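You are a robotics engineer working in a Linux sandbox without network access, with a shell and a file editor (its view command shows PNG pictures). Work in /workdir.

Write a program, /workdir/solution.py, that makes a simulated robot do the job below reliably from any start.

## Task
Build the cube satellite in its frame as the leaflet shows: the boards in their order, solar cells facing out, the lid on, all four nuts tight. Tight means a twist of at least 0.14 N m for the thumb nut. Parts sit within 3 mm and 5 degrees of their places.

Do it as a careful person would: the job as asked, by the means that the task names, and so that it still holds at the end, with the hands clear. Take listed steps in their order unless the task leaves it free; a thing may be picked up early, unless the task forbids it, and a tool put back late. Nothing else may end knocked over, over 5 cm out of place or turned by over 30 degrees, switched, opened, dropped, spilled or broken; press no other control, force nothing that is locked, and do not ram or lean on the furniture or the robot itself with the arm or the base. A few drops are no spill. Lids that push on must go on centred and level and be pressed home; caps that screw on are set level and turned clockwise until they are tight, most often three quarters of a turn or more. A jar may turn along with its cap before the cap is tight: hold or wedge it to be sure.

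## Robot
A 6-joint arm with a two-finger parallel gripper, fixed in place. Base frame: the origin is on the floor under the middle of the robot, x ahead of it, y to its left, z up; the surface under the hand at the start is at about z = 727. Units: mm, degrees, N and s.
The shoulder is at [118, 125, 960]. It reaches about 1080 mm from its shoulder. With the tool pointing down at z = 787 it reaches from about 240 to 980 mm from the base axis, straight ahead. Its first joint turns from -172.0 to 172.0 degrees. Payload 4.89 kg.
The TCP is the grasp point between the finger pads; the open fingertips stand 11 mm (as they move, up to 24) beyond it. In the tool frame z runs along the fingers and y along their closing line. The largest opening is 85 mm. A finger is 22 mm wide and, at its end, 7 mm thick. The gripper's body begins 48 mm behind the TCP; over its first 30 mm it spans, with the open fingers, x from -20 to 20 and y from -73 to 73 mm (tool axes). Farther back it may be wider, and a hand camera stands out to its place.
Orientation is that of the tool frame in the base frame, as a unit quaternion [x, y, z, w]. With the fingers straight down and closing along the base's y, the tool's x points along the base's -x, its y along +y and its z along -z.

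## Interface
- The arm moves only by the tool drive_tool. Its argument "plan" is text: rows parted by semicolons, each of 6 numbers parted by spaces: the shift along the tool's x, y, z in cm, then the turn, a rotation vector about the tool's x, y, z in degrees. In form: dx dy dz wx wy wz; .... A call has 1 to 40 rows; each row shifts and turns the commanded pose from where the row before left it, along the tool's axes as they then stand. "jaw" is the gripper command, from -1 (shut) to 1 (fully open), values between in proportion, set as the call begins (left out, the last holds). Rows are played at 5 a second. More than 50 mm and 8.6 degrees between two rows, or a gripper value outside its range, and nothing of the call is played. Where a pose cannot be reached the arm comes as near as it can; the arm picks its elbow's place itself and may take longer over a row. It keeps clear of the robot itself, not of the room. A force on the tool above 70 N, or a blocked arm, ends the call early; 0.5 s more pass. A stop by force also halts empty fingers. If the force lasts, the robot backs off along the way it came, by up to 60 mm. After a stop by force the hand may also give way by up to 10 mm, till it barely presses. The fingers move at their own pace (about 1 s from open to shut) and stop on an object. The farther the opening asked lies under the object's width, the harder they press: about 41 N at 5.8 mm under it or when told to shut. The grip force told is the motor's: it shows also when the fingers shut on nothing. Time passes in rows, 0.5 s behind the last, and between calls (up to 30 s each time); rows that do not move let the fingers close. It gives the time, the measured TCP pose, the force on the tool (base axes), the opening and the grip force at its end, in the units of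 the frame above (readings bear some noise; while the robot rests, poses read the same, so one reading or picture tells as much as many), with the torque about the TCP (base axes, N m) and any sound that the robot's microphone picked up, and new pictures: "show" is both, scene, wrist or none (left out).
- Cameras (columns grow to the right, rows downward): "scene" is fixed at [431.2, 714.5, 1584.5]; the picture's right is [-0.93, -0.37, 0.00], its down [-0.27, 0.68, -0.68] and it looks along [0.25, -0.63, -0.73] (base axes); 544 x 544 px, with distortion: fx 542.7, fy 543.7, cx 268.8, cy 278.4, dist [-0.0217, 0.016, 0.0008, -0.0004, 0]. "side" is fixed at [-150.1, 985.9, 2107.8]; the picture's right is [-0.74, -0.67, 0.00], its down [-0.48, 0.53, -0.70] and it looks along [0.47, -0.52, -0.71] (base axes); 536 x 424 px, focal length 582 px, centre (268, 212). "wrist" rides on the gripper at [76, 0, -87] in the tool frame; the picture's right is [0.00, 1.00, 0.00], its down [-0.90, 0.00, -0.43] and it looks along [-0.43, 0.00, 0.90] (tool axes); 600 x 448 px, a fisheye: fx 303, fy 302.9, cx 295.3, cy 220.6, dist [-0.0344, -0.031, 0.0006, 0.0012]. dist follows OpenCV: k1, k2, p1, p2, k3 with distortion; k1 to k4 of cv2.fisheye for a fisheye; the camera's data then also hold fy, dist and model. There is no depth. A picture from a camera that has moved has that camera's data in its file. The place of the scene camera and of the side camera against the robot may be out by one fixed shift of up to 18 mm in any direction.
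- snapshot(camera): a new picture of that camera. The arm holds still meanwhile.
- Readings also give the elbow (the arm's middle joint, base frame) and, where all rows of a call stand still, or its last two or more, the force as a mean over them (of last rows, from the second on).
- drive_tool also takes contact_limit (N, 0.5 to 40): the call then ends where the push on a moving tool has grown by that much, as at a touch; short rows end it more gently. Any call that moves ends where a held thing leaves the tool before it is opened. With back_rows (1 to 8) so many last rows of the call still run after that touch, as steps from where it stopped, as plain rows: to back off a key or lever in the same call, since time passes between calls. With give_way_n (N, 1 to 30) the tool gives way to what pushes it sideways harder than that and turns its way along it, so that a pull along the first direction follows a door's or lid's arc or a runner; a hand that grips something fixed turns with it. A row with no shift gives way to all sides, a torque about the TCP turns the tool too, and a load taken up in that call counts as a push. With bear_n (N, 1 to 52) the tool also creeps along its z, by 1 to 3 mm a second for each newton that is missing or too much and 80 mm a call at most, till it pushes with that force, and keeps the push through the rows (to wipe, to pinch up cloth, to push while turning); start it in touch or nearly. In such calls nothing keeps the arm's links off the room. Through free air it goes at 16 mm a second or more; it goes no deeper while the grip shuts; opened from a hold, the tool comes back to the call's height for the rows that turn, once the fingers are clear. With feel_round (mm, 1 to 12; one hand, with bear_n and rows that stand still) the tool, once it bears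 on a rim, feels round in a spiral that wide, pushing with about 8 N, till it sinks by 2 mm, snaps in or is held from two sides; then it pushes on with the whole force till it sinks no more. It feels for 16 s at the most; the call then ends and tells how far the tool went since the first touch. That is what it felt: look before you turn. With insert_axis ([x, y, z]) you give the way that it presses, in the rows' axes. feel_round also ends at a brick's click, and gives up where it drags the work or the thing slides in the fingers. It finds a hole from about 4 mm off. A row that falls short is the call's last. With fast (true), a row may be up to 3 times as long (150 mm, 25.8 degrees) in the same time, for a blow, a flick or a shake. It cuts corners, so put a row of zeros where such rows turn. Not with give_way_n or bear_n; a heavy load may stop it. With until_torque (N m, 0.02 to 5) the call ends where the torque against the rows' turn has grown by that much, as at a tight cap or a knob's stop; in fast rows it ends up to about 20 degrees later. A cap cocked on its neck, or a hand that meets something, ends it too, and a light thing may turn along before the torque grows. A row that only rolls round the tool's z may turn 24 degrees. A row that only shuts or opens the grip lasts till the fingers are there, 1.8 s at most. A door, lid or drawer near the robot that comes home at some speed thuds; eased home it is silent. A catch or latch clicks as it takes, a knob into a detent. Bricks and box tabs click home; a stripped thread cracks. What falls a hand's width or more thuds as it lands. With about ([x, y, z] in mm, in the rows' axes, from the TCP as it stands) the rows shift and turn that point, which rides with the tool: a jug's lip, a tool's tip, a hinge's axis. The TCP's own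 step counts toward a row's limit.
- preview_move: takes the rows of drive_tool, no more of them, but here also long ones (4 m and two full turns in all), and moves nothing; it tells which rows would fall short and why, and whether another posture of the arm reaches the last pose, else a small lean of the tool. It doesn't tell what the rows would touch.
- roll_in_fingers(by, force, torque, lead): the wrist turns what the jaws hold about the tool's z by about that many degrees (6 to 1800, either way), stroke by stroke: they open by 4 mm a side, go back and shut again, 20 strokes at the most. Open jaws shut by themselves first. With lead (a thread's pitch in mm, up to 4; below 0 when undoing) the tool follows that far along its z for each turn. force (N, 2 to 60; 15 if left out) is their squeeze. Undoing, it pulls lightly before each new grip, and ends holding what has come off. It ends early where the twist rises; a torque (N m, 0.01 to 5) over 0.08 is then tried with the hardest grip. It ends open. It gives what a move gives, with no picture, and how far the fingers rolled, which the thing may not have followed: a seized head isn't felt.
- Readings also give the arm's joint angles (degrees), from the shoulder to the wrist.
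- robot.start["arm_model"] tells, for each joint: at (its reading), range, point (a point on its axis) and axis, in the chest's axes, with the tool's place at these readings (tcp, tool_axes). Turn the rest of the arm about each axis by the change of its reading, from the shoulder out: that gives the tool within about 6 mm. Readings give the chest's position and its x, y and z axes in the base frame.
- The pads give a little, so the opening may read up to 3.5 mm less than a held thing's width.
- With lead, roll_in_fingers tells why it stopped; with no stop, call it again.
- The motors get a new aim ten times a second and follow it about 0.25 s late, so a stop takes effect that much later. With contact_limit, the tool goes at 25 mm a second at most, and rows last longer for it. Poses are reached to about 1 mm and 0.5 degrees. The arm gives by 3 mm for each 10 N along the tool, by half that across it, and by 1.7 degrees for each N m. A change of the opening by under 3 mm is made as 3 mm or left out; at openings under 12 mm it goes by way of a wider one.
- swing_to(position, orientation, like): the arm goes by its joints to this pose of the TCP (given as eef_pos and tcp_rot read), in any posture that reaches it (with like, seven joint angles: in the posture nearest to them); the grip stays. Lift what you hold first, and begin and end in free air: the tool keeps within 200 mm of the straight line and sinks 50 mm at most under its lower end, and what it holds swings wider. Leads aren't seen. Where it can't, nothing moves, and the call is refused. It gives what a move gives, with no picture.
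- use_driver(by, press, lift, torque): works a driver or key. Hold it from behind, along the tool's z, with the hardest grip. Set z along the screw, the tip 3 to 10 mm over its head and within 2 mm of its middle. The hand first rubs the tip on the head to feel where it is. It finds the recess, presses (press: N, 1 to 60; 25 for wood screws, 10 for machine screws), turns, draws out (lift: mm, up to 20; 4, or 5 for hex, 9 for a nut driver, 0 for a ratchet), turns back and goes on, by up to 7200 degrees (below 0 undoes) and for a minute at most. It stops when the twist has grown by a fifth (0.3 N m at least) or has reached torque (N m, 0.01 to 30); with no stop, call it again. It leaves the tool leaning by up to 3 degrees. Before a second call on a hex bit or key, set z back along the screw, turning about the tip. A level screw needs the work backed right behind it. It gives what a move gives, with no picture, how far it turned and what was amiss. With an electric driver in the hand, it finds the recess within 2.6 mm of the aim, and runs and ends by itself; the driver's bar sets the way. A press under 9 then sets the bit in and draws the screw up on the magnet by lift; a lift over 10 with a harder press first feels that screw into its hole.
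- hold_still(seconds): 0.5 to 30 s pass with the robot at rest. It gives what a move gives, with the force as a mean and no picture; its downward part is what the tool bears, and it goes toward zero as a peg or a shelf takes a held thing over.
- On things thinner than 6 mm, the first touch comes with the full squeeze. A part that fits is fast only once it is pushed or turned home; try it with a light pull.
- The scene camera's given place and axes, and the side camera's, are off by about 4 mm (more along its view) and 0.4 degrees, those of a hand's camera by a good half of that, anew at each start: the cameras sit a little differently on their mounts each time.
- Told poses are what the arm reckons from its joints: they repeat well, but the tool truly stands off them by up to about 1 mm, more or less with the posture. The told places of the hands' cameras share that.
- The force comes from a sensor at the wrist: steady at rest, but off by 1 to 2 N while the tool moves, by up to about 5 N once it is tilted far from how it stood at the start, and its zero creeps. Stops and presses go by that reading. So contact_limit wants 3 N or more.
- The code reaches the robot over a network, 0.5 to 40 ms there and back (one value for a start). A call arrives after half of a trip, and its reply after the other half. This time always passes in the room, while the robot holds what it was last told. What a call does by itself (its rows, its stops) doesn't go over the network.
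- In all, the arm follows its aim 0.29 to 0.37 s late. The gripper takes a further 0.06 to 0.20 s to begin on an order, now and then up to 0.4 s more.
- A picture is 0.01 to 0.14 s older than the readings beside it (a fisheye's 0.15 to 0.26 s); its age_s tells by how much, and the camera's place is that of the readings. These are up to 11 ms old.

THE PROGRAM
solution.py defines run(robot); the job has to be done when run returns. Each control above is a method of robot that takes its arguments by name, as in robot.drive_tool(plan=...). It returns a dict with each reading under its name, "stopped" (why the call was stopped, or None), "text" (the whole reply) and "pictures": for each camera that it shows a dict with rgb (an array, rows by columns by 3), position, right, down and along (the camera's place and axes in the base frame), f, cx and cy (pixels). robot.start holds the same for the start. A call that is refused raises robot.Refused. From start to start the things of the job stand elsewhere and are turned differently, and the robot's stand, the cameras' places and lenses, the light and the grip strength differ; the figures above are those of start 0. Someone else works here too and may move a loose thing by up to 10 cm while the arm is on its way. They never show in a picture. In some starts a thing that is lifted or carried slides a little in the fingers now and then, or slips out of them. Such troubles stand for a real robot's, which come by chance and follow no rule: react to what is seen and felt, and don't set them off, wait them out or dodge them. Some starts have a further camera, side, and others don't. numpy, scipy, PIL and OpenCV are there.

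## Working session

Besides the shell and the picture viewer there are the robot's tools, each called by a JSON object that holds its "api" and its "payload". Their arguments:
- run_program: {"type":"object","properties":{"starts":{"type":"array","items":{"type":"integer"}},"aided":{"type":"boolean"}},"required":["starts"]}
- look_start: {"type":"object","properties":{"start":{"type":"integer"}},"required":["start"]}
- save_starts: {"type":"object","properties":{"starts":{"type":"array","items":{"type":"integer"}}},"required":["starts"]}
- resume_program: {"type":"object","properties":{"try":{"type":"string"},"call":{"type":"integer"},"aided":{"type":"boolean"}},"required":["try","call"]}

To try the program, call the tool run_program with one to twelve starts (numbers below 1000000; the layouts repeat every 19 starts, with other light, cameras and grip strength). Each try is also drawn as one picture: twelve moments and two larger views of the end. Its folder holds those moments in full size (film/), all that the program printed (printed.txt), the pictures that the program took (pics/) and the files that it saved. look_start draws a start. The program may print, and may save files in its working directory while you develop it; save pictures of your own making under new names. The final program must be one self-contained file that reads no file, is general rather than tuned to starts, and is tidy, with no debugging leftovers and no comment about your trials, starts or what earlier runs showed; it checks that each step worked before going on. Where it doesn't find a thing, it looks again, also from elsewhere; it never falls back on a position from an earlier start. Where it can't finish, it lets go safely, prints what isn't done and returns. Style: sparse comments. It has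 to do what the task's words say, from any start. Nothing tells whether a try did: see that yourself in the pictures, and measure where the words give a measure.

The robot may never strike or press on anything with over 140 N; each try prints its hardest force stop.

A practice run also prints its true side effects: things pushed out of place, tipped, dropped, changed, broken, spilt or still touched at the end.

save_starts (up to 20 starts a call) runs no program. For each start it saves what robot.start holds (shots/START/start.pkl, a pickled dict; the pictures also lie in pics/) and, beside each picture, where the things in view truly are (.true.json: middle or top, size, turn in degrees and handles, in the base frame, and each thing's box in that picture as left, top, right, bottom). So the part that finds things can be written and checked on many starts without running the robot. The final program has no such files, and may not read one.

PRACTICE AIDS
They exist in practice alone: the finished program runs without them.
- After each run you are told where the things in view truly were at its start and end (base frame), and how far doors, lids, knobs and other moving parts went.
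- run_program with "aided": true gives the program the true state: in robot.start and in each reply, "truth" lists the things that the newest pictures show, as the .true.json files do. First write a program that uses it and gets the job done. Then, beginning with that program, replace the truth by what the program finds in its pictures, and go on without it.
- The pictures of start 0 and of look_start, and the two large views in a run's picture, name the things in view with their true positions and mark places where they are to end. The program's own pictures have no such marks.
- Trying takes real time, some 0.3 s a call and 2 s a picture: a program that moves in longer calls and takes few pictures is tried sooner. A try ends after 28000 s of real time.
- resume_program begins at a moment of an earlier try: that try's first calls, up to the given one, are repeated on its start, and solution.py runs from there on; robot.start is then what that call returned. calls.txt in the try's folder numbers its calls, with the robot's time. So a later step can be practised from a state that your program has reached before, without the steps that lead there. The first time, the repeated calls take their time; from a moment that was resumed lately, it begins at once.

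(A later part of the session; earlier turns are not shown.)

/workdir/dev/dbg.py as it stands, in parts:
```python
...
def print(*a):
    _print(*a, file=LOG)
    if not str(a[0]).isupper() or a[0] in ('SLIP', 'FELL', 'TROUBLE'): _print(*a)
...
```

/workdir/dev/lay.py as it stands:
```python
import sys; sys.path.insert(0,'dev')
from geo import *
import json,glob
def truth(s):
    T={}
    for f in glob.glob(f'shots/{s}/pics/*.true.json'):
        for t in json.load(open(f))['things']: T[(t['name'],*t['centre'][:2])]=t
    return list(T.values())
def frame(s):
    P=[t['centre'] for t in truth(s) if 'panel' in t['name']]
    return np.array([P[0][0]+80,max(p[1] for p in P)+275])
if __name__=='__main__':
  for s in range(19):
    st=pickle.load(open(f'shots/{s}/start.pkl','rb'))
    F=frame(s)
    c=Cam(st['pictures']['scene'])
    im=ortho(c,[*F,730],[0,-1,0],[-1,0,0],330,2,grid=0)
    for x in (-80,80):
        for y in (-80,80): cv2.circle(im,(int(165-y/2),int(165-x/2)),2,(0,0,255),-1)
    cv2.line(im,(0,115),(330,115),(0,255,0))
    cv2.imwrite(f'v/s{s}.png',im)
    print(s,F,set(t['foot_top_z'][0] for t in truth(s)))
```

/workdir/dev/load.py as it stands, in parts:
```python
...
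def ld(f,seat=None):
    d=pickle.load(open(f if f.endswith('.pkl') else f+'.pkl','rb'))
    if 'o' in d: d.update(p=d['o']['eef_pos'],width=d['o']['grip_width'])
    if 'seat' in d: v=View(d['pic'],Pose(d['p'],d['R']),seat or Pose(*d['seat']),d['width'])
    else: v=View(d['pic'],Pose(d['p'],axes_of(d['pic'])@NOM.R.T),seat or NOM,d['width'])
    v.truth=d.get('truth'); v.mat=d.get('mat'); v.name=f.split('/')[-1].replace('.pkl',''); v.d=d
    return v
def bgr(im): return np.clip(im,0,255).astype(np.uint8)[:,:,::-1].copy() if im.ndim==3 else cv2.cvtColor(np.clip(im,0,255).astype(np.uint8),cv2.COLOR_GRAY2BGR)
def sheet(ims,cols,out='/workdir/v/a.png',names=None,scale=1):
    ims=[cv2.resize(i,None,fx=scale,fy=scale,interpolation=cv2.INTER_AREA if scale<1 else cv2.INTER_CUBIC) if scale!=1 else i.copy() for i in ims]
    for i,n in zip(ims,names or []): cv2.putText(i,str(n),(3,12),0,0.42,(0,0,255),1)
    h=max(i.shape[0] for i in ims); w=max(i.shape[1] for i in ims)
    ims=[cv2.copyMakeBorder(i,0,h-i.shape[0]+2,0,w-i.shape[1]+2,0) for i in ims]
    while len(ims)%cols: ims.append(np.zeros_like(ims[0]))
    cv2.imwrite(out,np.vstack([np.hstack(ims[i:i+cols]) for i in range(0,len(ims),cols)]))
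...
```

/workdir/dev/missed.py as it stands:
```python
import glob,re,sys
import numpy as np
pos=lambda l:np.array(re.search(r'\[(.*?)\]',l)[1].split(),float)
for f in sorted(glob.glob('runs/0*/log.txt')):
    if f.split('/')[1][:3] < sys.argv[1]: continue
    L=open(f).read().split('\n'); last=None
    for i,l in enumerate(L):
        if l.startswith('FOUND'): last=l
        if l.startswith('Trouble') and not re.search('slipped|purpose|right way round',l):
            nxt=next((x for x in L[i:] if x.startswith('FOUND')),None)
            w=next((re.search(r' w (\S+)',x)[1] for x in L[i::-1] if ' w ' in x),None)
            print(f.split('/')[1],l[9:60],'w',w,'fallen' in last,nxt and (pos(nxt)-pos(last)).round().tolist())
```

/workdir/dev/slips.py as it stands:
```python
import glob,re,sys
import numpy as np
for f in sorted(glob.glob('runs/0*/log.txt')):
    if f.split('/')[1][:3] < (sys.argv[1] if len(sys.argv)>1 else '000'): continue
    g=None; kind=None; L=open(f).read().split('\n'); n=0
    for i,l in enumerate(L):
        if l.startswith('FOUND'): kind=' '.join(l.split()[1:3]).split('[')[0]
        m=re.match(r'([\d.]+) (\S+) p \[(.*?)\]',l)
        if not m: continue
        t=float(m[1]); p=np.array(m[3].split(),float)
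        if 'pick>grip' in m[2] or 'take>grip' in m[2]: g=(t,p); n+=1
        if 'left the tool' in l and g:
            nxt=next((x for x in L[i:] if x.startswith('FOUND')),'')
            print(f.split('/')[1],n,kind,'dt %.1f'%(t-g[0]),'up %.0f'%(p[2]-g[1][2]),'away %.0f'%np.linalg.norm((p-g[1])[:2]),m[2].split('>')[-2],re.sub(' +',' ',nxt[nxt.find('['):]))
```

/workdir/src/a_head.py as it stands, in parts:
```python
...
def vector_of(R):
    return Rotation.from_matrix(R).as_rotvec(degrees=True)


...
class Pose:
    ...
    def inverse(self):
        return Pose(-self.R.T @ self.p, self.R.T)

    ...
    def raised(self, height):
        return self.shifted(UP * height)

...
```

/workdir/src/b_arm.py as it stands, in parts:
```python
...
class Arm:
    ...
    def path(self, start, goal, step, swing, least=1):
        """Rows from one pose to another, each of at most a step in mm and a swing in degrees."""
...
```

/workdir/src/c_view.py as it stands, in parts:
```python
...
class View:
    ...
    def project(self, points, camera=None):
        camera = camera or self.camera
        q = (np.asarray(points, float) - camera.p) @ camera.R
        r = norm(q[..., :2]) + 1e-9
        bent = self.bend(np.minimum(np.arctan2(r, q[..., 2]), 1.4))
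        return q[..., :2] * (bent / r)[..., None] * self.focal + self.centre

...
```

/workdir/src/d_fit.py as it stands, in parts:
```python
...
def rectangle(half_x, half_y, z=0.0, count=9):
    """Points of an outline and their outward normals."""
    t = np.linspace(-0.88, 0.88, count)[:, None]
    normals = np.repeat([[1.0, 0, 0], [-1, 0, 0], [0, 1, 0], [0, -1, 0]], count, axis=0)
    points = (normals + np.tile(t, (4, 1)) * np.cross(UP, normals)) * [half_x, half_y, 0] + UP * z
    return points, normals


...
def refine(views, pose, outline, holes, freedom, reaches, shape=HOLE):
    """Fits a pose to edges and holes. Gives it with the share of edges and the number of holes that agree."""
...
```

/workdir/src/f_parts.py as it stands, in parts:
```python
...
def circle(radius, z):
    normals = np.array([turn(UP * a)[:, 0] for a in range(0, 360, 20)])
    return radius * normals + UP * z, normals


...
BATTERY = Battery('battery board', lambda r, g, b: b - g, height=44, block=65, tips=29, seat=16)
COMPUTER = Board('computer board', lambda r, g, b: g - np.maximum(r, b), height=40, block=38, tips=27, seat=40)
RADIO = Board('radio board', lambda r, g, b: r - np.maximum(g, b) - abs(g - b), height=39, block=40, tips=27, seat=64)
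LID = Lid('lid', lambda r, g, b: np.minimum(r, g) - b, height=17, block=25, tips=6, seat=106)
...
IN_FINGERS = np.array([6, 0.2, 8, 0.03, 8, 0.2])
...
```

{"api": "run_program", "payload": {"starts": [34,43,44,45,46,47,48,49,50,51,52,53]}}

```text
start 34: the program ran to its end; ended at 1086 s after 619 calls; force stops 0; side effects: none; picture: runs/042_start34/film.png
truly, at the start (base frame, mm): battery board middle [761.0, 397.0, 749.0], turned -1.0 degrees; computer board middle [824.0, 244.0, 747.0], turned -99.0 degrees; radio board middle [689.0, 80.0, 746.0], turned -33.0 degrees; solar panel middle [835.0, -205.0, 776.0], turned -180.0 degrees; solar panel middle [835.0, -251.0, 776.0], turned -180.0 degrees; solar panel middle [835.0, -299.0, 776.0], turned 180.0 degrees; solar panel middle [835.0, -345.0, 776.0], turned -180.0 degrees; antenna lid middle [733.0, -72.0, 735.0], turned 105.0 degrees; thumb nut middle [969.0, 208.0, 738.0], turned -121.0 degrees; thumb nut middle [883.0, -88.0, 738.0], turned 76.0 degrees; thumb nut middle [740.0, 225.0, 738.0], turned 58.0 degrees; thumb nut middle [968.0, 282.0, 738.0], turned -98.0 degrees
truly, at the end (base frame, mm): battery board middle [914.0, 70.0, 765.0], turned -90.0 degrees; computer board middle [915.0, 69.0, 787.0], turned -90.0 degrees; radio board middle [915.0, 70.0, 810.0], turned -90.0 degrees; solar panel middle [962.0, 70.0, 787.0], turned 90.0 degrees; solar panel middle [915.0, 117.0, 787.0], turned 180.0 degrees; solar panel middle [915.0, 24.0, 787.0], turned 0.0 degrees; solar panel middle [868.0, 70.0, 787.0], turned -90.0 degrees; antenna lid middle [916.0, 71.0, 841.0], turned -90.0 degrees; thumb nut middle [945.0, 40.0, 848.0], turned -142.0 degrees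; thumb nut middle [885.0, 46.0, 848.0], turned 73.0 degrees; thumb nut middle [945.0, 100.0, 848.0], turned 25.0 degrees; thumb nut middle [885.0, 94.0, 848.0], turned -149.0 degrees; leaflet middle [1144.0, -5.0, 860.0], turned -96.0 degrees
Trouble: a part slipped out of the fingers.
Trouble: a part slipped out of the fingers.
The satellite is built.

start 43: the program ran to its end; ended at 1128 s after 624 calls; force stops 0; side effects: none; picture: runs/042_start43/film.png
truly, at the start (base frame, mm): battery board middle [599.0, 84.0, 749.0], turned 44.0 degrees; computer board middle [785.0, 256.0, 747.0], turned 109.0 degrees; radio board middle [775.0, 123.0, 746.0], turned -157.0 degrees; solar panel middle [685.0, -305.0, 776.0], turned -180.0 degrees; solar panel middle [685.0, -351.0, 776.0], turned -180.0 degrees; solar panel middle [685.0, -399.0, 776.0], turned 180.0 degrees; solar panel middle [685.0, -445.0, 776.0], turned -180.0 degrees; antenna lid middle [765.0, -191.0, 735.0], turned 104.0 degrees; thumb nut middle [667.0, -169.0, 738.0], turned -105.0 degrees; thumb nut middle [495.0, 199.0, 738.0], turned 18.0 degrees; thumb nut middle [619.0, -49.0, 738.0], turned -124.0 degrees; thumb nut middle [478.0, -111.0, 738.0], turned -41.0 degrees
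truly, at the end (base frame, mm): battery board middle [765.0, -30.0, 765.0], turned -90.0 degrees; computer board middle [765.0, -30.0, 787.0], turned -90.0 degrees; radio board middle [765.0, -30.0, 810.0], turned -90.0 degrees; solar panel middle [812.0, -30.0, 787.0], turned 90.0 degrees; solar panel middle [765.0, 17.0, 787.0], turned -180.0 degrees; solar panel middle [765.0, -76.0, 787.0], turned 0.0 degrees; solar panel middle [719.0, -30.0, 787.0], turned -90.0 degrees; antenna lid middle [764.0, -30.0, 841.0], turned -90.0 degrees; thumb nut middle [735.0, -6.0, 848.0], turned -99.0 degrees; thumb nut middle [795.0, -60.0, 848.0], turned -20.0 degrees; thumb nut middle [795.0, 0.0, 848.0], turned -121.0 degrees; thumb nut middle [735.0, -54.0, 848.0], turned -32.0 degrees; leaflet middle [973.0, 54.0, 860.0], turned -89.0 degrees
Trouble: a part slipped out of the fingers.
Trouble: the thumb nut is no longer where it was.
Trouble: a part slipped out of the fingers.
The satellite is built.

start 44: the program ran to its end; ended at 972 s after 549 calls; force stops 0; side effects: none; picture: runs/042_start44/film.png
truly, at the start (base frame, mm): battery board middle [680.0, -124.0, 749.0], turned -100.0 degrees; computer board middle [921.0, 87.0, 747.0], turned 110.0 degrees; radio board middle [731.0, 139.0, 746.0], turned -101.0 degrees; solar panel middle [835.0, -355.0, 776.0], turned -180.0 degrees; solar panel middle [835.0, -401.0, 776.0], turned -180.0 degrees; solar panel middle [835.0, -449.0, 776.0], turned 180.0 degrees; solar panel middle [835.0, -495.0, 776.0], turned -180.0 degrees; antenna lid middle [849.0, -243.0, 735.0], turned 87.0 degrees; thumb nut middle [836.0, 92.0, 738.0], turned -21.0 degrees; thumb nut middle [785.0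, -128.0, 738.0], turned -163.0 degrees; thumb nut middle [785.0, 24.0, 738.0], turned -92.0 degrees; thumb nut middle [900.0, 213.0, 738.0], turned -6.0 degrees
truly, at the end (base frame, mm): battery board middle [915.0, -81.0, 765.0], turned -90.0 degrees; computer board middle [915.0, -80.0, 787.0], turned -90.0 degrees; radio board middle [915.0, -80.0, 810.0], turned -90.0 degrees; solar panel middle [962.0, -81.0, 787.0], turned 90.0 degrees; solar panel middle [915.0, -33.0, 787.0], turned 180.0 degrees; solar panel middle [915.0, -127.0, 787.0], turned 0.0 degrees; solar panel middle [869.0, -81.0, 787.0], turned -90.0 degrees; antenna lid middle [915.0, -80.0, 841.0], turned -90.0 degrees; thumb nut middle [945.0, -110.0, 848.0], turned -45.0 degrees; thumb nut middle [945.0, -50.0, 848.0], turned -171.0 degrees; thumb nut middle [885.0, -104.0, 848.0], turned -97.0 degrees; thumb nut middle [885.0, -56.0, 848.0], turned -32.0 degrees; leaflet middle [1111.0, -156.0, 860.0], turned -91.0 degrees
The satellite is built.

start 45: the program ran to its end; ended at 983 s after 547 calls; force stops 0; side effects: none; picture: runs/042_start45/film.png
truly, at the start (base frame, mm): battery board middle [895.0, 144.0, 749.0], turned 7.0 degrees; computer board middle [695.0, 219.0, 747.0], turned 82.0 degrees; radio board middle [613.0, -144.0, 746.0], turned 103.0 degrees; solar panel middle [785.0, -355.0, 776.0], turned -180.0 degrees; solar panel middle [785.0, -401.0, 776.0], turned -180.0 degrees; solar panel middle [785.0, -449.0, 776.0], turned 180.0 degrees; solar panel middle [785.0, -495.0, 776.0], turned -180.0 degrees; antenna lid middle [693.0, 37.0, 735.0], turned -41.0 degrees; thumb nut middle [933.0, 67.0, 738.0], turned -42.0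 degrees; thumb nut middle [729.0, -256.0, 738.0], turned -93.0 degrees; thumb nut middle [733.0, -186.0, 738.0], turned -21.0 degrees; thumb nut middle [821.0, -238.0, 738.0], turned 122.0 degrees
truly, at the end (base frame, mm): battery board middle [866.0, -79.0, 765.0], turned -90.0 degrees; computer board middle [865.0, -80.0, 787.0], turned -90.0 degrees; radio board middle [865.0, -81.0, 810.0], turned -90.0 degrees; solar panel middle [912.0, -80.0, 787.0], turned 90.0 degrees; solar panel middle [865.0, -33.0, 787.0], turned -180.0 degrees; solar panel middle [865.0, -126.0, 787.0], turned 0.0 degrees; solar panel middle [819.0, -80.0, 787.0], turned -90.0 degrees; antenna lid middle [865.0, -81.0, 841.0], turned -90.0 degrees; thumb nut middle [835.0, -56.0, 848.0], turned -62.0 degrees; thumb nut middle [895.0, -50.0, 848.0], turned -79.0 degrees; thumb nut middle [835.0, -104.0, 848.0], turned -5.0 degrees; thumb nut middle [895.0, -110.0, 848.0], turned 134.0 degrees; leaflet middle [1092.0, -192.0, 860.0], turned -97.0 degrees
The satellite is built.

start 46: the program ran to its end; ended at 1022 s after 589 calls; force stops 0; side effects: none; picture: runs/042_start46/film.png
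truly, at the start (base frame, mm): battery board middle [676.0, 550.0, 749.0], turned 114.0 degrees; computer board middle [603.0, 387.0, 747.0], turned -95.0 degrees; radio board middle [673.0, 271.0, 746.0], turned -89.0 degrees; solar panel middle [685.0, -155.0, 776.0], turned 180.0 degrees; solar panel middle [685.0, -201.0, 776.0], turned 180.0 degrees; solar panel middle [685.0, -249.0, 776.0], turned 180.0 degrees; solar panel middle [685.0, -295.0, 776.0], turned 180.0 degrees; antenna lid middle [543.0, -45.0, 735.0], turned 83.0 degrees; thumb nut middle [584.0, 160.0, 738.0], turned -39.0 degrees; thumb nut middle [851.0, 311.0, 738.0], turned 91.0 degrees; thumb nut middle [635.0, -34.0, 738.0], turned -152.0 degrees; thumb nut middle [626.0, 169.0, 738.0], turned 154.0 degrees
truly, at the end (base frame, mm): battery board middle [765.0, 120.0, 765.0], turned -90.0 degrees; computer board middle [765.0, 120.0, 787.0], turned -90.0 degrees; radio board middle [765.0, 119.0, 810.0], turned -90.0 degrees; solar panel middle [812.0, 119.0, 787.0], turned 90.0 degrees; solar panel middle [765.0, 166.0, 787.0], turned 180.0 degrees; solar panel middle [766.0, 73.0, 787.0], turned 0.0 degrees; solar panel middle [719.0, 119.0, 787.0], turned -90.0 degrees; antenna lid middle [765.0, 121.0, 841.0], turned -90.0 degrees; thumb nut middle [795.0, 90.0, 848.0], turned -62.0 degrees; thumb nut middle [735.0, 144.0, 848.0], turned 53.0 degrees; thumb nut middle [795.0, 150.0, 848.0], turned -155.0 degrees; thumb nut middle [735.0, 96.0, 848.0], turned 129.0 degrees; leaflet middle [949.0, 42.0, 860.0], turned -88.0 degrees
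Trouble: the thumb nut is no longer where it was.
The satellite is built.

start 47: the program ran to its end; ended at 990 s after 552 calls; force stops 0; side effects: none; picture: runs/042_start47/film.png
truly, at the start (base frame, mm): battery board middle [746.0, 345.0, 749.0], turned -116.0 degrees; computer board middle [602.0, 509.0, 747.0], turned -147.0 degrees; radio board middle [627.0, 235.0, 746.0], turned 90.0 degrees; solar panel middle [685.0, -155.0, 776.0], turned -180.0 degrees; solar panel middle [685.0, -201.0, 776.0], turned -180.0 degrees; solar panel middle [685.0, -249.0, 776.0], turned 180.0 degrees; solar panel middle [685.0, -295.0, 776.0], turned -180.0 degrees; antenna lid middle [672.0, -62.0, 735.0], turned -108.0 degrees; thumb nut middle [648.0, 42.0, 738.0], turned 33.0 degrees; thumb nut middle [700.0, 213.0, 738.0], turned -100.0 degrees; thumb nut middle [587.0, 138.0, 738.0], turned -18.0 degrees; thumb nut middle [551.0, -65.0, 738.0], turned 156.0 degrees
truly, at the end (base frame, mm): battery board middle [765.0, 120.0, 765.0], turned -90.0 degrees; radio board middle [765.0, 120.0, 810.0], turned -90.0 degrees; solar panel middle [812.0, 119.0, 787.0], turned 90.0 degrees; solar panel middle [765.0, 167.0, 787.0], turned -180.0 degrees; solar panel middle [766.0, 73.0, 787.0], turned 0.0 degrees; solar panel middle [719.0, 120.0, 787.0], turned -90.0 degrees; antenna lid middle [765.0, 120.0, 841.0], turned -90.0 degrees; thumb nut middle [795.0, 150.0, 848.0], turned 26.0 degrees; thumb nut middle [735.0, 144.0, 848.0], turned 148.0 degrees; thumb nut middle [795.0, 90.0, 848.0], turned -38.0 degrees; thumb nut middle [735.0, 96.0, 848.0], turned 168.0 degrees; leaflet middle [952.0, 118.0, 860.0], turned -83.0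 degrees
The satellite is built.

start 48: the program ran to its end; ended at 967 s after 566 calls; force stops 0; side effects: none; picture: runs/042_start48/film.png
truly, at the start (base frame, mm): battery board middle [712.0, 202.0, 749.0], turned -97.0 degrees; computer board middle [670.0, 382.0, 747.0], turned -138.0 degrees; radio board middle [849.0, 199.0, 746.0], turned -161.0 degrees; solar panel middle [785.0, -255.0, 776.0], turned -180.0 degrees; solar panel middle [785.0, -301.0, 776.0], turned -180.0 degrees; solar panel middle [785.0, -349.0, 776.0], turned 180.0 degrees; solar panel middle [785.0, -395.0, 776.0], turned -180.0 degrees; antenna lid middle [651.0, -243.0, 735.0], turned -169.0 degrees; thumb nut middle [896.0, 389.0, 738.0], turned 126.0 degrees; thumb nut middle [744.0, 121.0, 738.0], turned 159.0 degrees; thumb nut middle [726.0, 18.0, 738.0], turned 131.0 degrees; thumb nut middle [871.0, -188.0, 738.0], turned 21.0 degrees
truly, at the end (base frame, mm): battery board middle [865.0, 20.0, 765.0], turned -90.0 degrees; computer board middle [865.0, 21.0, 787.0], turned -90.0 degrees; radio board middle [866.0, 20.0, 810.0], turned -90.0 degrees; solar panel middle [911.0, 20.0, 787.0], turned 90.0 degrees; solar panel middle [865.0, 67.0, 787.0], turned -180.0 degrees; solar panel middle [865.0, -26.0, 787.0], turned 0.0 degrees; solar panel middle [819.0, 20.0, 787.0], turned -90.0 degrees; antenna lid middle [866.0, 21.0, 841.0], turned -90.0 degrees; thumb nut middle [835.0, 44.0, 848.0], turned 73.0 degrees; thumb nut middle [835.0, -4.0, 848.0], turned 137.0 degrees; thumb nut middle [895.0, 50.0, 848.0], turned 127.0 degrees; thumb nut middle [895.0, -10.0, 848.0], turned 12.0 degrees; leaflet middle [1046.0, 115.0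, 860.0], turned -82.0 degrees
The satellite is built.

start 49: the program ran to its end; ended at 1283 s after 714 calls; force stops 0; side effects: none; picture: runs/042_start49/film.png
truly, at the start (base frame, mm): battery board middle [814.0, 173.0, 749.0], turned -38.0 degrees; computer board middle [865.0, 329.0, 747.0], turned 62.0 degrees; radio board middle [655.0, 85.0, 746.0], turned 108.0 degrees; solar panel middle [785.0, -305.0, 776.0], turned -180.0 degrees; solar panel middle [785.0, -351.0, 776.0], turned -180.0 degrees; solar panel middle [785.0, -399.0, 776.0], turned 180.0 degrees; solar panel middle [785.0, -445.0, 776.0], turned -180.0 degrees; antenna lid middle [806.0, -199.0, 735.0], turned 94.0 degrees; thumb nut middle [742.0, 290.0, 738.0], turned 40.0 degrees; thumb nut middle [694.0, -174.0, 738.0], turned 173.0 degrees; thumb nut middle [572.0, 199.0, 738.0], turned -65.0 degrees; thumb nut middle [691.0, -123.0, 738.0], turned 173.0 degrees
truly, at the end (base frame, mm): battery board middle [866.0, -30.0, 765.0], turned -90.0 degrees; computer board middle [866.0, -30.0, 787.0], turned -90.0 degrees; radio board middle [865.0, -30.0, 810.0], turned -90.0 degrees; solar panel middle [911.0, -30.0, 787.0], turned 90.0 degrees; solar panel middle [866.0, 16.0, 787.0], turned -180.0 degrees; solar panel middle [865.0, -76.0, 787.0], turned 0.0 degrees; solar panel middle [818.0, -31.0, 787.0], turned -90.0 degrees; antenna lid middle [866.0, -31.0, 841.0], turned -90.0 degrees; thumb nut middle [835.0, -6.0, 848.0], turned -1.0 degrees; thumb nut middle [895.0, -60.0, 848.0], turned 175.0 degrees; thumb nut middle [835.0, -54.0, 848.0], turned 164.0 degrees; thumb nut middle [895.0, 0.0, 848.0], turned 173.0 degrees; leaflet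 middle [1072.0, 106.0, 860.0], turned -92.0 degrees
Trouble: a part slipped out of the fingers.
Trouble: the thumb nut is no longer where it was.
The satellite is built.

start 50: the program ran to its end; ended at 1183 s after 638 calls; force stops 0; side effects: none; picture: runs/042_start50/film.png
truly, at the start (base frame, mm): battery board middle [534.0, 206.0, 749.0], turned -135.0 degrees; computer board middle [636.0, 405.0, 747.0], turned -95.0 degrees; radio board middle [772.0, 128.0, 746.0], turned -169.0 degrees; solar panel middle [685.0, -305.0, 776.0], turned -180.0 degrees; solar panel middle [685.0, -351.0, 776.0], turned -180.0 degrees; solar panel middle [685.0, -399.0, 776.0], turned 180.0 degrees; solar panel middle [685.0, -445.0, 776.0], turned -180.0 degrees; antenna lid middle [579.0, -179.0, 735.0], turned 102.0 degrees; thumb nut middle [688.0, 205.0, 738.0], turned 90.0 degrees; thumb nut middle [657.0, 153.0, 738.0], turned 149.0 degrees; thumb nut middle [603.0, -42.0, 738.0], turned -25.0 degrees; thumb nut middle [852.0, -185.0, 738.0], turned 165.0 degrees
truly, at the end (base frame, mm): battery board middle [765.0, -30.0, 765.0], turned -90.0 degrees; computer board middle [765.0, -31.0, 787.0], turned -90.0 degrees; radio board middle [765.0, -31.0, 810.0], turned -90.0 degrees; solar panel middle [812.0, -29.0, 787.0], turned 90.0 degrees; solar panel middle [765.0, 16.0, 787.0], turned -180.0 degrees; solar panel middle [765.0, -77.0, 787.0], turned 0.0 degrees; solar panel middle [719.0, -30.0, 787.0], turned -90.0 degrees; antenna lid middle [765.0, -30.0, 841.0], turned -90.0 degrees; thumb nut middle [735.0, -6.0, 848.0], turned 65.0 degrees; thumb nut middle [735.0, -54.0, 848.0], turned 123.0 degrees; thumb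 nut middle [795.0, 0.0, 848.0], turned -32.0 degrees; thumb nut middle [795.0, -60.0, 848.0], turned 177.0 degrees; leaflet middle [984.0, 98.0, 860.0], turned -81.0 degrees
Trouble: the battery board jams.
Trouble: the battery board jams.
Trouble: the battery board jams.
The satellite is built.

start 51: the program ran to its end; ended at 1044 s after 581 calls; force stops 0; side effects: none; picture: runs/042_start51/film.png
truly, at the start (base frame, mm): battery board middle [664.0, 95.0, 749.0], turned -92.0 degrees; computer board middle [663.0, 377.0, 747.0], turned -166.0 degrees; radio board middle [943.0, 336.0, 746.0], turned -65.0 degrees; solar panel middle [735.0, -255.0, 776.0], turned -180.0 degrees; solar panel middle [735.0, -301.0, 776.0], turned -180.0 degrees; solar panel middle [735.0, -349.0, 776.0], turned 180.0 degrees; solar panel middle [735.0, -395.0, 776.0], turned -180.0 degrees; antenna lid middle [609.0, -29.0, 735.0], turned 94.0 degrees; thumb nut middle [545.0, 91.0, 738.0], turned 22.0 degrees; thumb nut middle [746.0, -178.0, 738.0], turned 99.0 degrees; thumb nut middle [728.0, -137.0, 738.0], turned 133.0 degrees; thumb nut middle [720.0, 221.0, 738.0], turned -28.0 degrees
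truly, at the end (base frame, mm): battery board middle [816.0, 20.0, 765.0], turned -90.0 degrees; computer board middle [815.0, 20.0, 787.0], turned -90.0 degrees; radio board middle [815.0, 20.0, 810.0], turned -90.0 degrees; solar panel middle [861.0, 20.0, 787.0], turned 90.0 degrees; solar panel middle [815.0, 67.0, 787.0], turned -180.0 degrees; solar panel middle [815.0, -27.0, 787.0], turned 0.0 degrees; solar panel middle [768.0, 20.0, 787.0], turned -90.0 degrees; antenna lid middle [815.0, 20.0, 841.0], turned -90.0 degrees; thumb nut middle [845.0, 50.0, 848.0], turned 5.0 degrees; thumb nut middle [785.0, -4.0, 848.0], turned 109.0 degrees; thumb nut middle [845.0, -10.0, 848.0], turned 142.0 degrees; thumb nut middle [785.0, 44.0, 848.0], turned -49.0 degrees; leaflet middle [1019.0, -76.0, 860.0], turned -91.0 degrees
Trouble: the lid isn't gripped right.
The satellite is built.

start 52: the program ran to its end; ended at 1314 s after 784 calls; force stops 0; side effects: none; picture: runs/042_start52/film.png
truly, at the start (base frame, mm): battery board middle [840.0, 159.0, 749.0], turned 103.0 degrees; computer board middle [703.0, 280.0, 747.0], turned -8.0 degrees; radio board middle [684.0, 63.0, 746.0], turned -14.0 degrees; solar panel middle [785.0, -305.0, 776.0], turned -180.0 degrees; solar panel middle [785.0, -351.0, 776.0], turned -180.0 degrees; solar panel middle [785.0, -399.0, 776.0], turned 180.0 degrees; solar panel middle [785.0, -445.0, 776.0], turned -180.0 degrees; antenna lid middle [834.0, -193.0, 735.0], turned 72.0 degrees; thumb nut middle [726.0, -189.0, 738.0], turned -12.0 degrees; thumb nut middle [623.0, -51.0, 738.0], turned 1.0 degrees; thumb nut middle [949.0, -378.0, 738.0], turned -47.0 degrees; thumb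 nut middle [670.0, -240.0, 738.0], turned 126.0 degrees
truly, at the end (base frame, mm): battery board middle [866.0, -30.0, 765.0], turned -90.0 degrees; computer board middle [865.0, -30.0, 787.0], turned -90.0 degrees; radio board middle [865.0, -31.0, 810.0], turned -90.0 degrees; solar panel middle [912.0, -30.0, 787.0], turned 90.0 degrees; solar panel middle [865.0, 17.0, 787.0], turned 180.0 degrees; solar panel middle [865.0, -76.0, 787.0], turned 0.0 degrees; solar panel middle [819.0, -31.0, 787.0], turned -90.0 degrees; antenna lid middle [866.0, -31.0, 841.0], turned -90.0 degrees; thumb nut middle [895.0, 0.0, 848.0], turned -81.0 degrees; thumb nut middle [895.0, -60.0, 848.0], turned -4.0 degrees; thumb nut middle [835.0, -6.0, 848.0], turned -37.0 degrees; thumb nut middle [835.0, -54.0, 848.0], turned 139.0 degrees; leaflet middle [1069.0, 40.0, 860.0], turned -85.0 degrees
Trouble: a part slipped out of the fingers.
Trouble: the thumb nut isn't gripped right.
The satellite is built.

start 53: the program ran to its end; ended at 1011 s after 582 calls; force stops 0; side effects: none; picture: runs/042_start53/film.png
truly, at the start (base frame, mm): battery board middle [761.0, 397.0, 749.0], turned -1.0 degrees; computer board middle [824.0, 244.0, 747.0], turned -99.0 degrees; radio board middle [689.0, 80.0, 746.0], turned -33.0 degrees; solar panel middle [835.0, -205.0, 776.0], turned -180.0 degrees; solar panel middle [835.0, -251.0, 776.0], turned -180.0 degrees; solar panel middle [835.0, -299.0, 776.0], turned 180.0 degrees; solar panel middle [835.0, -345.0, 776.0], turned -180.0 degrees; antenna lid middle [733.0, -72.0, 735.0], turned 105.0 degrees; thumb nut middle [969.0, 208.0, 738.0], turned -121.0 degrees; thumb nut middle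 [883.0, -88.0, 738.0], turned 76.0 degrees; thumb nut middle [740.0, 225.0, 738.0], turned 58.0 degrees; thumb nut middle [968.0, 282.0, 738.0], turned -98.0 degrees
truly, at the end (base frame, mm): battery board middle [915.0, 71.0, 765.0], turned -90.0 degrees; computer board middle [916.0, 70.0, 787.0], turned -90.0 degrees; radio board middle [915.0, 70.0, 810.0], turned -90.0 degrees; solar panel middle [961.0, 69.0, 787.0], turned 90.0 degrees; solar panel middle [916.0, 116.0, 787.0], turned -180.0 degrees; solar panel middle [915.0, 23.0, 787.0], turned 0.0 degrees; solar panel middle [868.0, 70.0, 787.0], turned -90.0 degrees; antenna lid middle [915.0, 71.0, 841.0], turned -90.0 degrees; thumb nut middle [945.0, 40.0, 848.0], turned -145.0 degrees; thumb nut middle [945.0, 100.0, 848.0], turned 71.0 degrees; thumb nut middle [885.0, 46.0, 848.0], turned 78.0 degrees; thumb nut middle [885.0, 94.0, 848.0], turned -120.0 degrees; leaflet middle [1144.0, -5.0, 860.0], turned -96.0 degrees
The satellite is built.
```

```bash
cd /workdir; python3 dev/missed.py 042; python3 dev/slips.py 042; python3 dev/ev.py 042_start50 'jams' 0 24 8 | cut -c1-160
```

```text
042_start43 the thumb nut is no longer where it was. w 36.4 False [10.0, 68.0, 0.0]
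042_start46 the thumb nut is no longer where it was. w 36.5 False [-18.0, 93.0, 0.0]
042_start49 the thumb nut is no longer where it was. w 36.4 False [9.0, -46.0, -1.0]
042_start50 the battery board jams. w 65.2 False [44.0, -134.0, 0.0]
042_start50 the battery board jams. w 64.8 False [-1.0, -0.0, 0.0]
042_start50 the battery board jams. w 64.8 False [-0.0, 0.0, 0.0]
042_start51 the lid isn't gripped right. w 0.0 False [-45.0, -68.0, 0.0]
042_start52 the thumb nut isn't gripped right. w 13.7 True [2.0, -4.0, -0.0]
042_start34 1 battery board dt 1.5 up 50 away 1 rise [-161.1 325.6 23.1] 0 54 fallen
042_start34 5 solar panel dt 1.4 up 27 away 1 rise [ -79. -274.3 49.5] 90 0 
042_start43 7 solar panel dt 2.6 up 56 away 89 travel [ -82.7 -417.5 49.5] 90 0 
042_start43 10 thumb nut dt 1.3 up 32 away 0 rise [-134.8 49.3 11. ] 0 16 fallen
042_start49 9 thumb nut dt 3.1 up 130 away 119 travel [-111.6 -55.1 11. ] 0 15 fallen
042_start52 10 thumb nut dt 2.5 up 111 away 93 travel [ 79.9 -289.2 10.9] 180 -29 fallen
STEP 0 64.9
FOUND battery board [-230.7  235.6   23. ] 0 -46 
GRIP None 65 [ 0.  0. 47.] 180
81 pick>lower [534.2 205.4 773.9] a [-0. 0.3 -45.5] F [0. 0. 0.7] w 85.2 g 0.1 
83 pick>grip [534.1 205.4 773.9] a [-0. 0.3 -45.5] F [-0. 0.2 1.1] w 65.2 g 37.8 
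93 enter>lower [767.7 -30.3 898.8] a [0.2 5. -0.3] F [-0.4 0. -1.3] w 65.2 g 37.6 @ 7: touch
106 enter [766.8 -30.3 818.6] a [0.5 3.3 -0.3] F [0.6 0. 0.5] w 65.2 g 37.1 
OFFSET enter [ 1.5  0.1 31.2] -0.0
107 enter>engaged [766.8 -29.5 818.3] a [0. 3.4 -0.3] F [-1.2 -4.8 -0.2] w 65.2 g 36.7 
109 enter>engaged [766.8 -30.9 818.3] a [0.8 3.4 -0.2] F [-1.7 3.4 -1.1] w 65.2 g 37.4 
110 enter>engaged [766.7 -30.4 818.7] a [0.5 3.4 -0.2] F [-1.2 0.2 -0.7] w 65.2 g 37.8 
PUSH True
112 slide_down>lower [767.1 -30.2 802.6] a [0.2 4.2 -0.2] F [-0.5 -0.3 0.5] w 65.2 g 37.2 @ 7: touch
OFFSET slide_down [ 1.1 -0.  15.2] 0.1
113 slide_down>lower [767.2 -30.1 802.3] a [0. 4.5 -0.2] F [-0.4 -0.4 0.7] w 65.2 g 37.7 @ 4: touch
OFFSET slide_down [ 1.  -0.1 14.9] 0.1
114 slide_down>lower [767.2 -30. 802.] a [0. 5. -0.2] F [-0.9 -0.4 0.7] w 65.2 g 37.5 @ 4: touch
OFFSET slide_down [ 0.5  0.  14.6] 0.1
116 slide_down>lower [767.5 -30. 800.2] a [-0.1 5.3 -0.2] F [-0.7 -0.1 -2.1] w 65.2 g 37.1 @ 4: touch
OFFSET slide_down [ 0.7 -0.1 12.9] 0.1
OFFSET slide_down [ 0.7 -0.1 12.9] 0.1
Trouble: the battery board jams.
126 recover>let_go>put_down>lower [577.3 72.1 775.4] a [-2.5 4.7 29.8] F [-0.4 0. -1.] w 65.2 g 37.2 @ 10: touch
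127 recover>let_go>put_down>release>grip [577.3 72.1 775.4] a [-2.5 4.7 29.8] F [-0.2 0. 0.1] w 81.6 g 0.0 
129 recover>let_go>put_down [580.6 73.9 819.9] a [-2.6 4.7 29.9] F [0.2 -0.5 -0.1] w 81.6 g 0.0 
FOUND battery board [-187.2  102.    23. ] 0 30 
GRIP None 65 [ 0.  0. 47.] 180
139 pick>lower [577.9 72.7 773.8] a [0. -0. 30.] F [0.1 -0.4 0.3] w 85.2 g 0.0 
142 pick>grip [577.8 72.7 773.9] a [0. -0. 30.] F [0.1 -0.5 0.7] w 65.2 g 36.8 
152 enter>lower [767.8 -30.2 898.3] a [-0.1 4.4 -0.3] F [0.3 0.1 -1.1] w 65.2 g 36.8 @ 7: touch
```

```bash
cd /workdir; grep -n "enter>lower\|PIC.*enter" runs/042_start50/log.txt | head -12 | cut -c1-110; cat > dev/t20.py <<'E'
import sys; sys.path.insert(0,'/workdir/dev')
from load import *
KINDS={k.name:k for k in (BATTERY,COMPUTER,RADIO,LID)}
def fits(f):
    v=ld(f); self=KINDS[v.d['kind']]; expected=Pose(*v.d['held'])
    points, normals = rectangle(self.half, self.half, self.top, 22)
    front = points[:, 0] < self.seen_in_hand
    out=[refine([v], (v.tool @ expected).raised(-sag), (points[front], normals[front]), self.holes[[1, 3]], IN_FINGERS, (3, 2, 1.2), self.hole) for sag in (0, 3, 6, 10)]
    return v,self,expected,points[front],out
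def show(f):
    v,k,e,pts,out=fits(f); E=v.tool@e
    for p,s,h in out: d=E.inverse()@p; print(v.name,d.p.round(1),vector_of(d.R).round(1),round(s,2),h)
    best=max(out,key=lambda f:f[1]+0.2*f[2])[0]
    im=cv2.resize(bgr(v.rgb*1.3),None,fx=3,fy=3,interpolation=cv2.INTER_CUBIC)
    for P,c in ((E,(0,255,0)),(best,(0,0,255))):
        for q in v.project(P(np.r_[pts,k.holes[[1,3]]])): cv2.circle(im,tuple(((q+0.5)*3-0.5).round().astype(int)),1,c,-1)
    return im[430:900,520:1260]
if __name__=='__main__':
    fs=sorted(glob.glob('runs/042_start50/*_enter.pkl'))
    sheet([show(f) for f in (fs[0],fs[3])],2,scale=0.9)
E
python3 dev/t20.py
```

```text
68:   PIC 020_enter
70:93.3 fit>enter>lower>drive p [767.7 -30.3 898.8] a [ 0.2  5.  -0.3] F [-0.4  0.  -1.3] M [0.01, -0.03, -0.0
111:   PIC 023_enter
113:152.1 fit>enter>lower>drive p [767.8 -30.2 898.3] a [-0.1  4.4 -0.3] F [ 0.3  0.1 -1.1] M [0.05, -0.08, 0.
154:   PIC 026_enter
156:208.5 fit>enter>lower>drive p [768.3 -30.1 896.5] a [ 0.1  5.5 -0.3] F [ 0.9 -0.1 -1.3] M [0.09, -0.06, 0.
197:   PIC 029_enter
199:266.5 fit>enter>lower>drive p [768.1 -30.  897.6] a [ 0.   4.9 -0.3] F [ 0.5  0.1 -1.2] M [0.01, 0.01, 0.0
239:   PIC 032_enter
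241:324.6 fit>enter>lower>drive p [765.7 -29.9 893.4] a [ 0.3  0.2 -0.2] F [ 0.1 -0.4 -0.2] M [0.06, 0.05, 0.0
272:   PIC 035_enter
274:367.9 fit>enter>lower>drive p [764.1 -29.6 893.1] a [-0.2 -0.2 -0.3] F [-0.1 -0.2 -0.1] M [0.03, 0.02, 0.0
020_enter [2.2 0.1 2.6] [-0.  -5.4 -0. ] 1.0 2
020_enter [2.1 0.1 2.4] [-0.  -5.1 -0. ] 1.0 2
020_enter [2.1 0.1 2.3] [-0.  -4.9 -0. ] 1.0 2
020_enter [ 3.1 -0.  -7.2] [ 0.  -6.7 -0.2] 0.34 0
029_enter [1.8 0.  2.5] [-0.  -5.  -0.1] 1.0 1
029_enter [1.7 0.  2.4] [-0.  -4.7 -0.1] 1.0 1
029_enter [1.7 0.  2.3] [-0.  -4.6 -0.1] 1.0 1
029_enter [2.3 0.1 2.8] [-0.  -5.9 -0.1] 0.97 1
```

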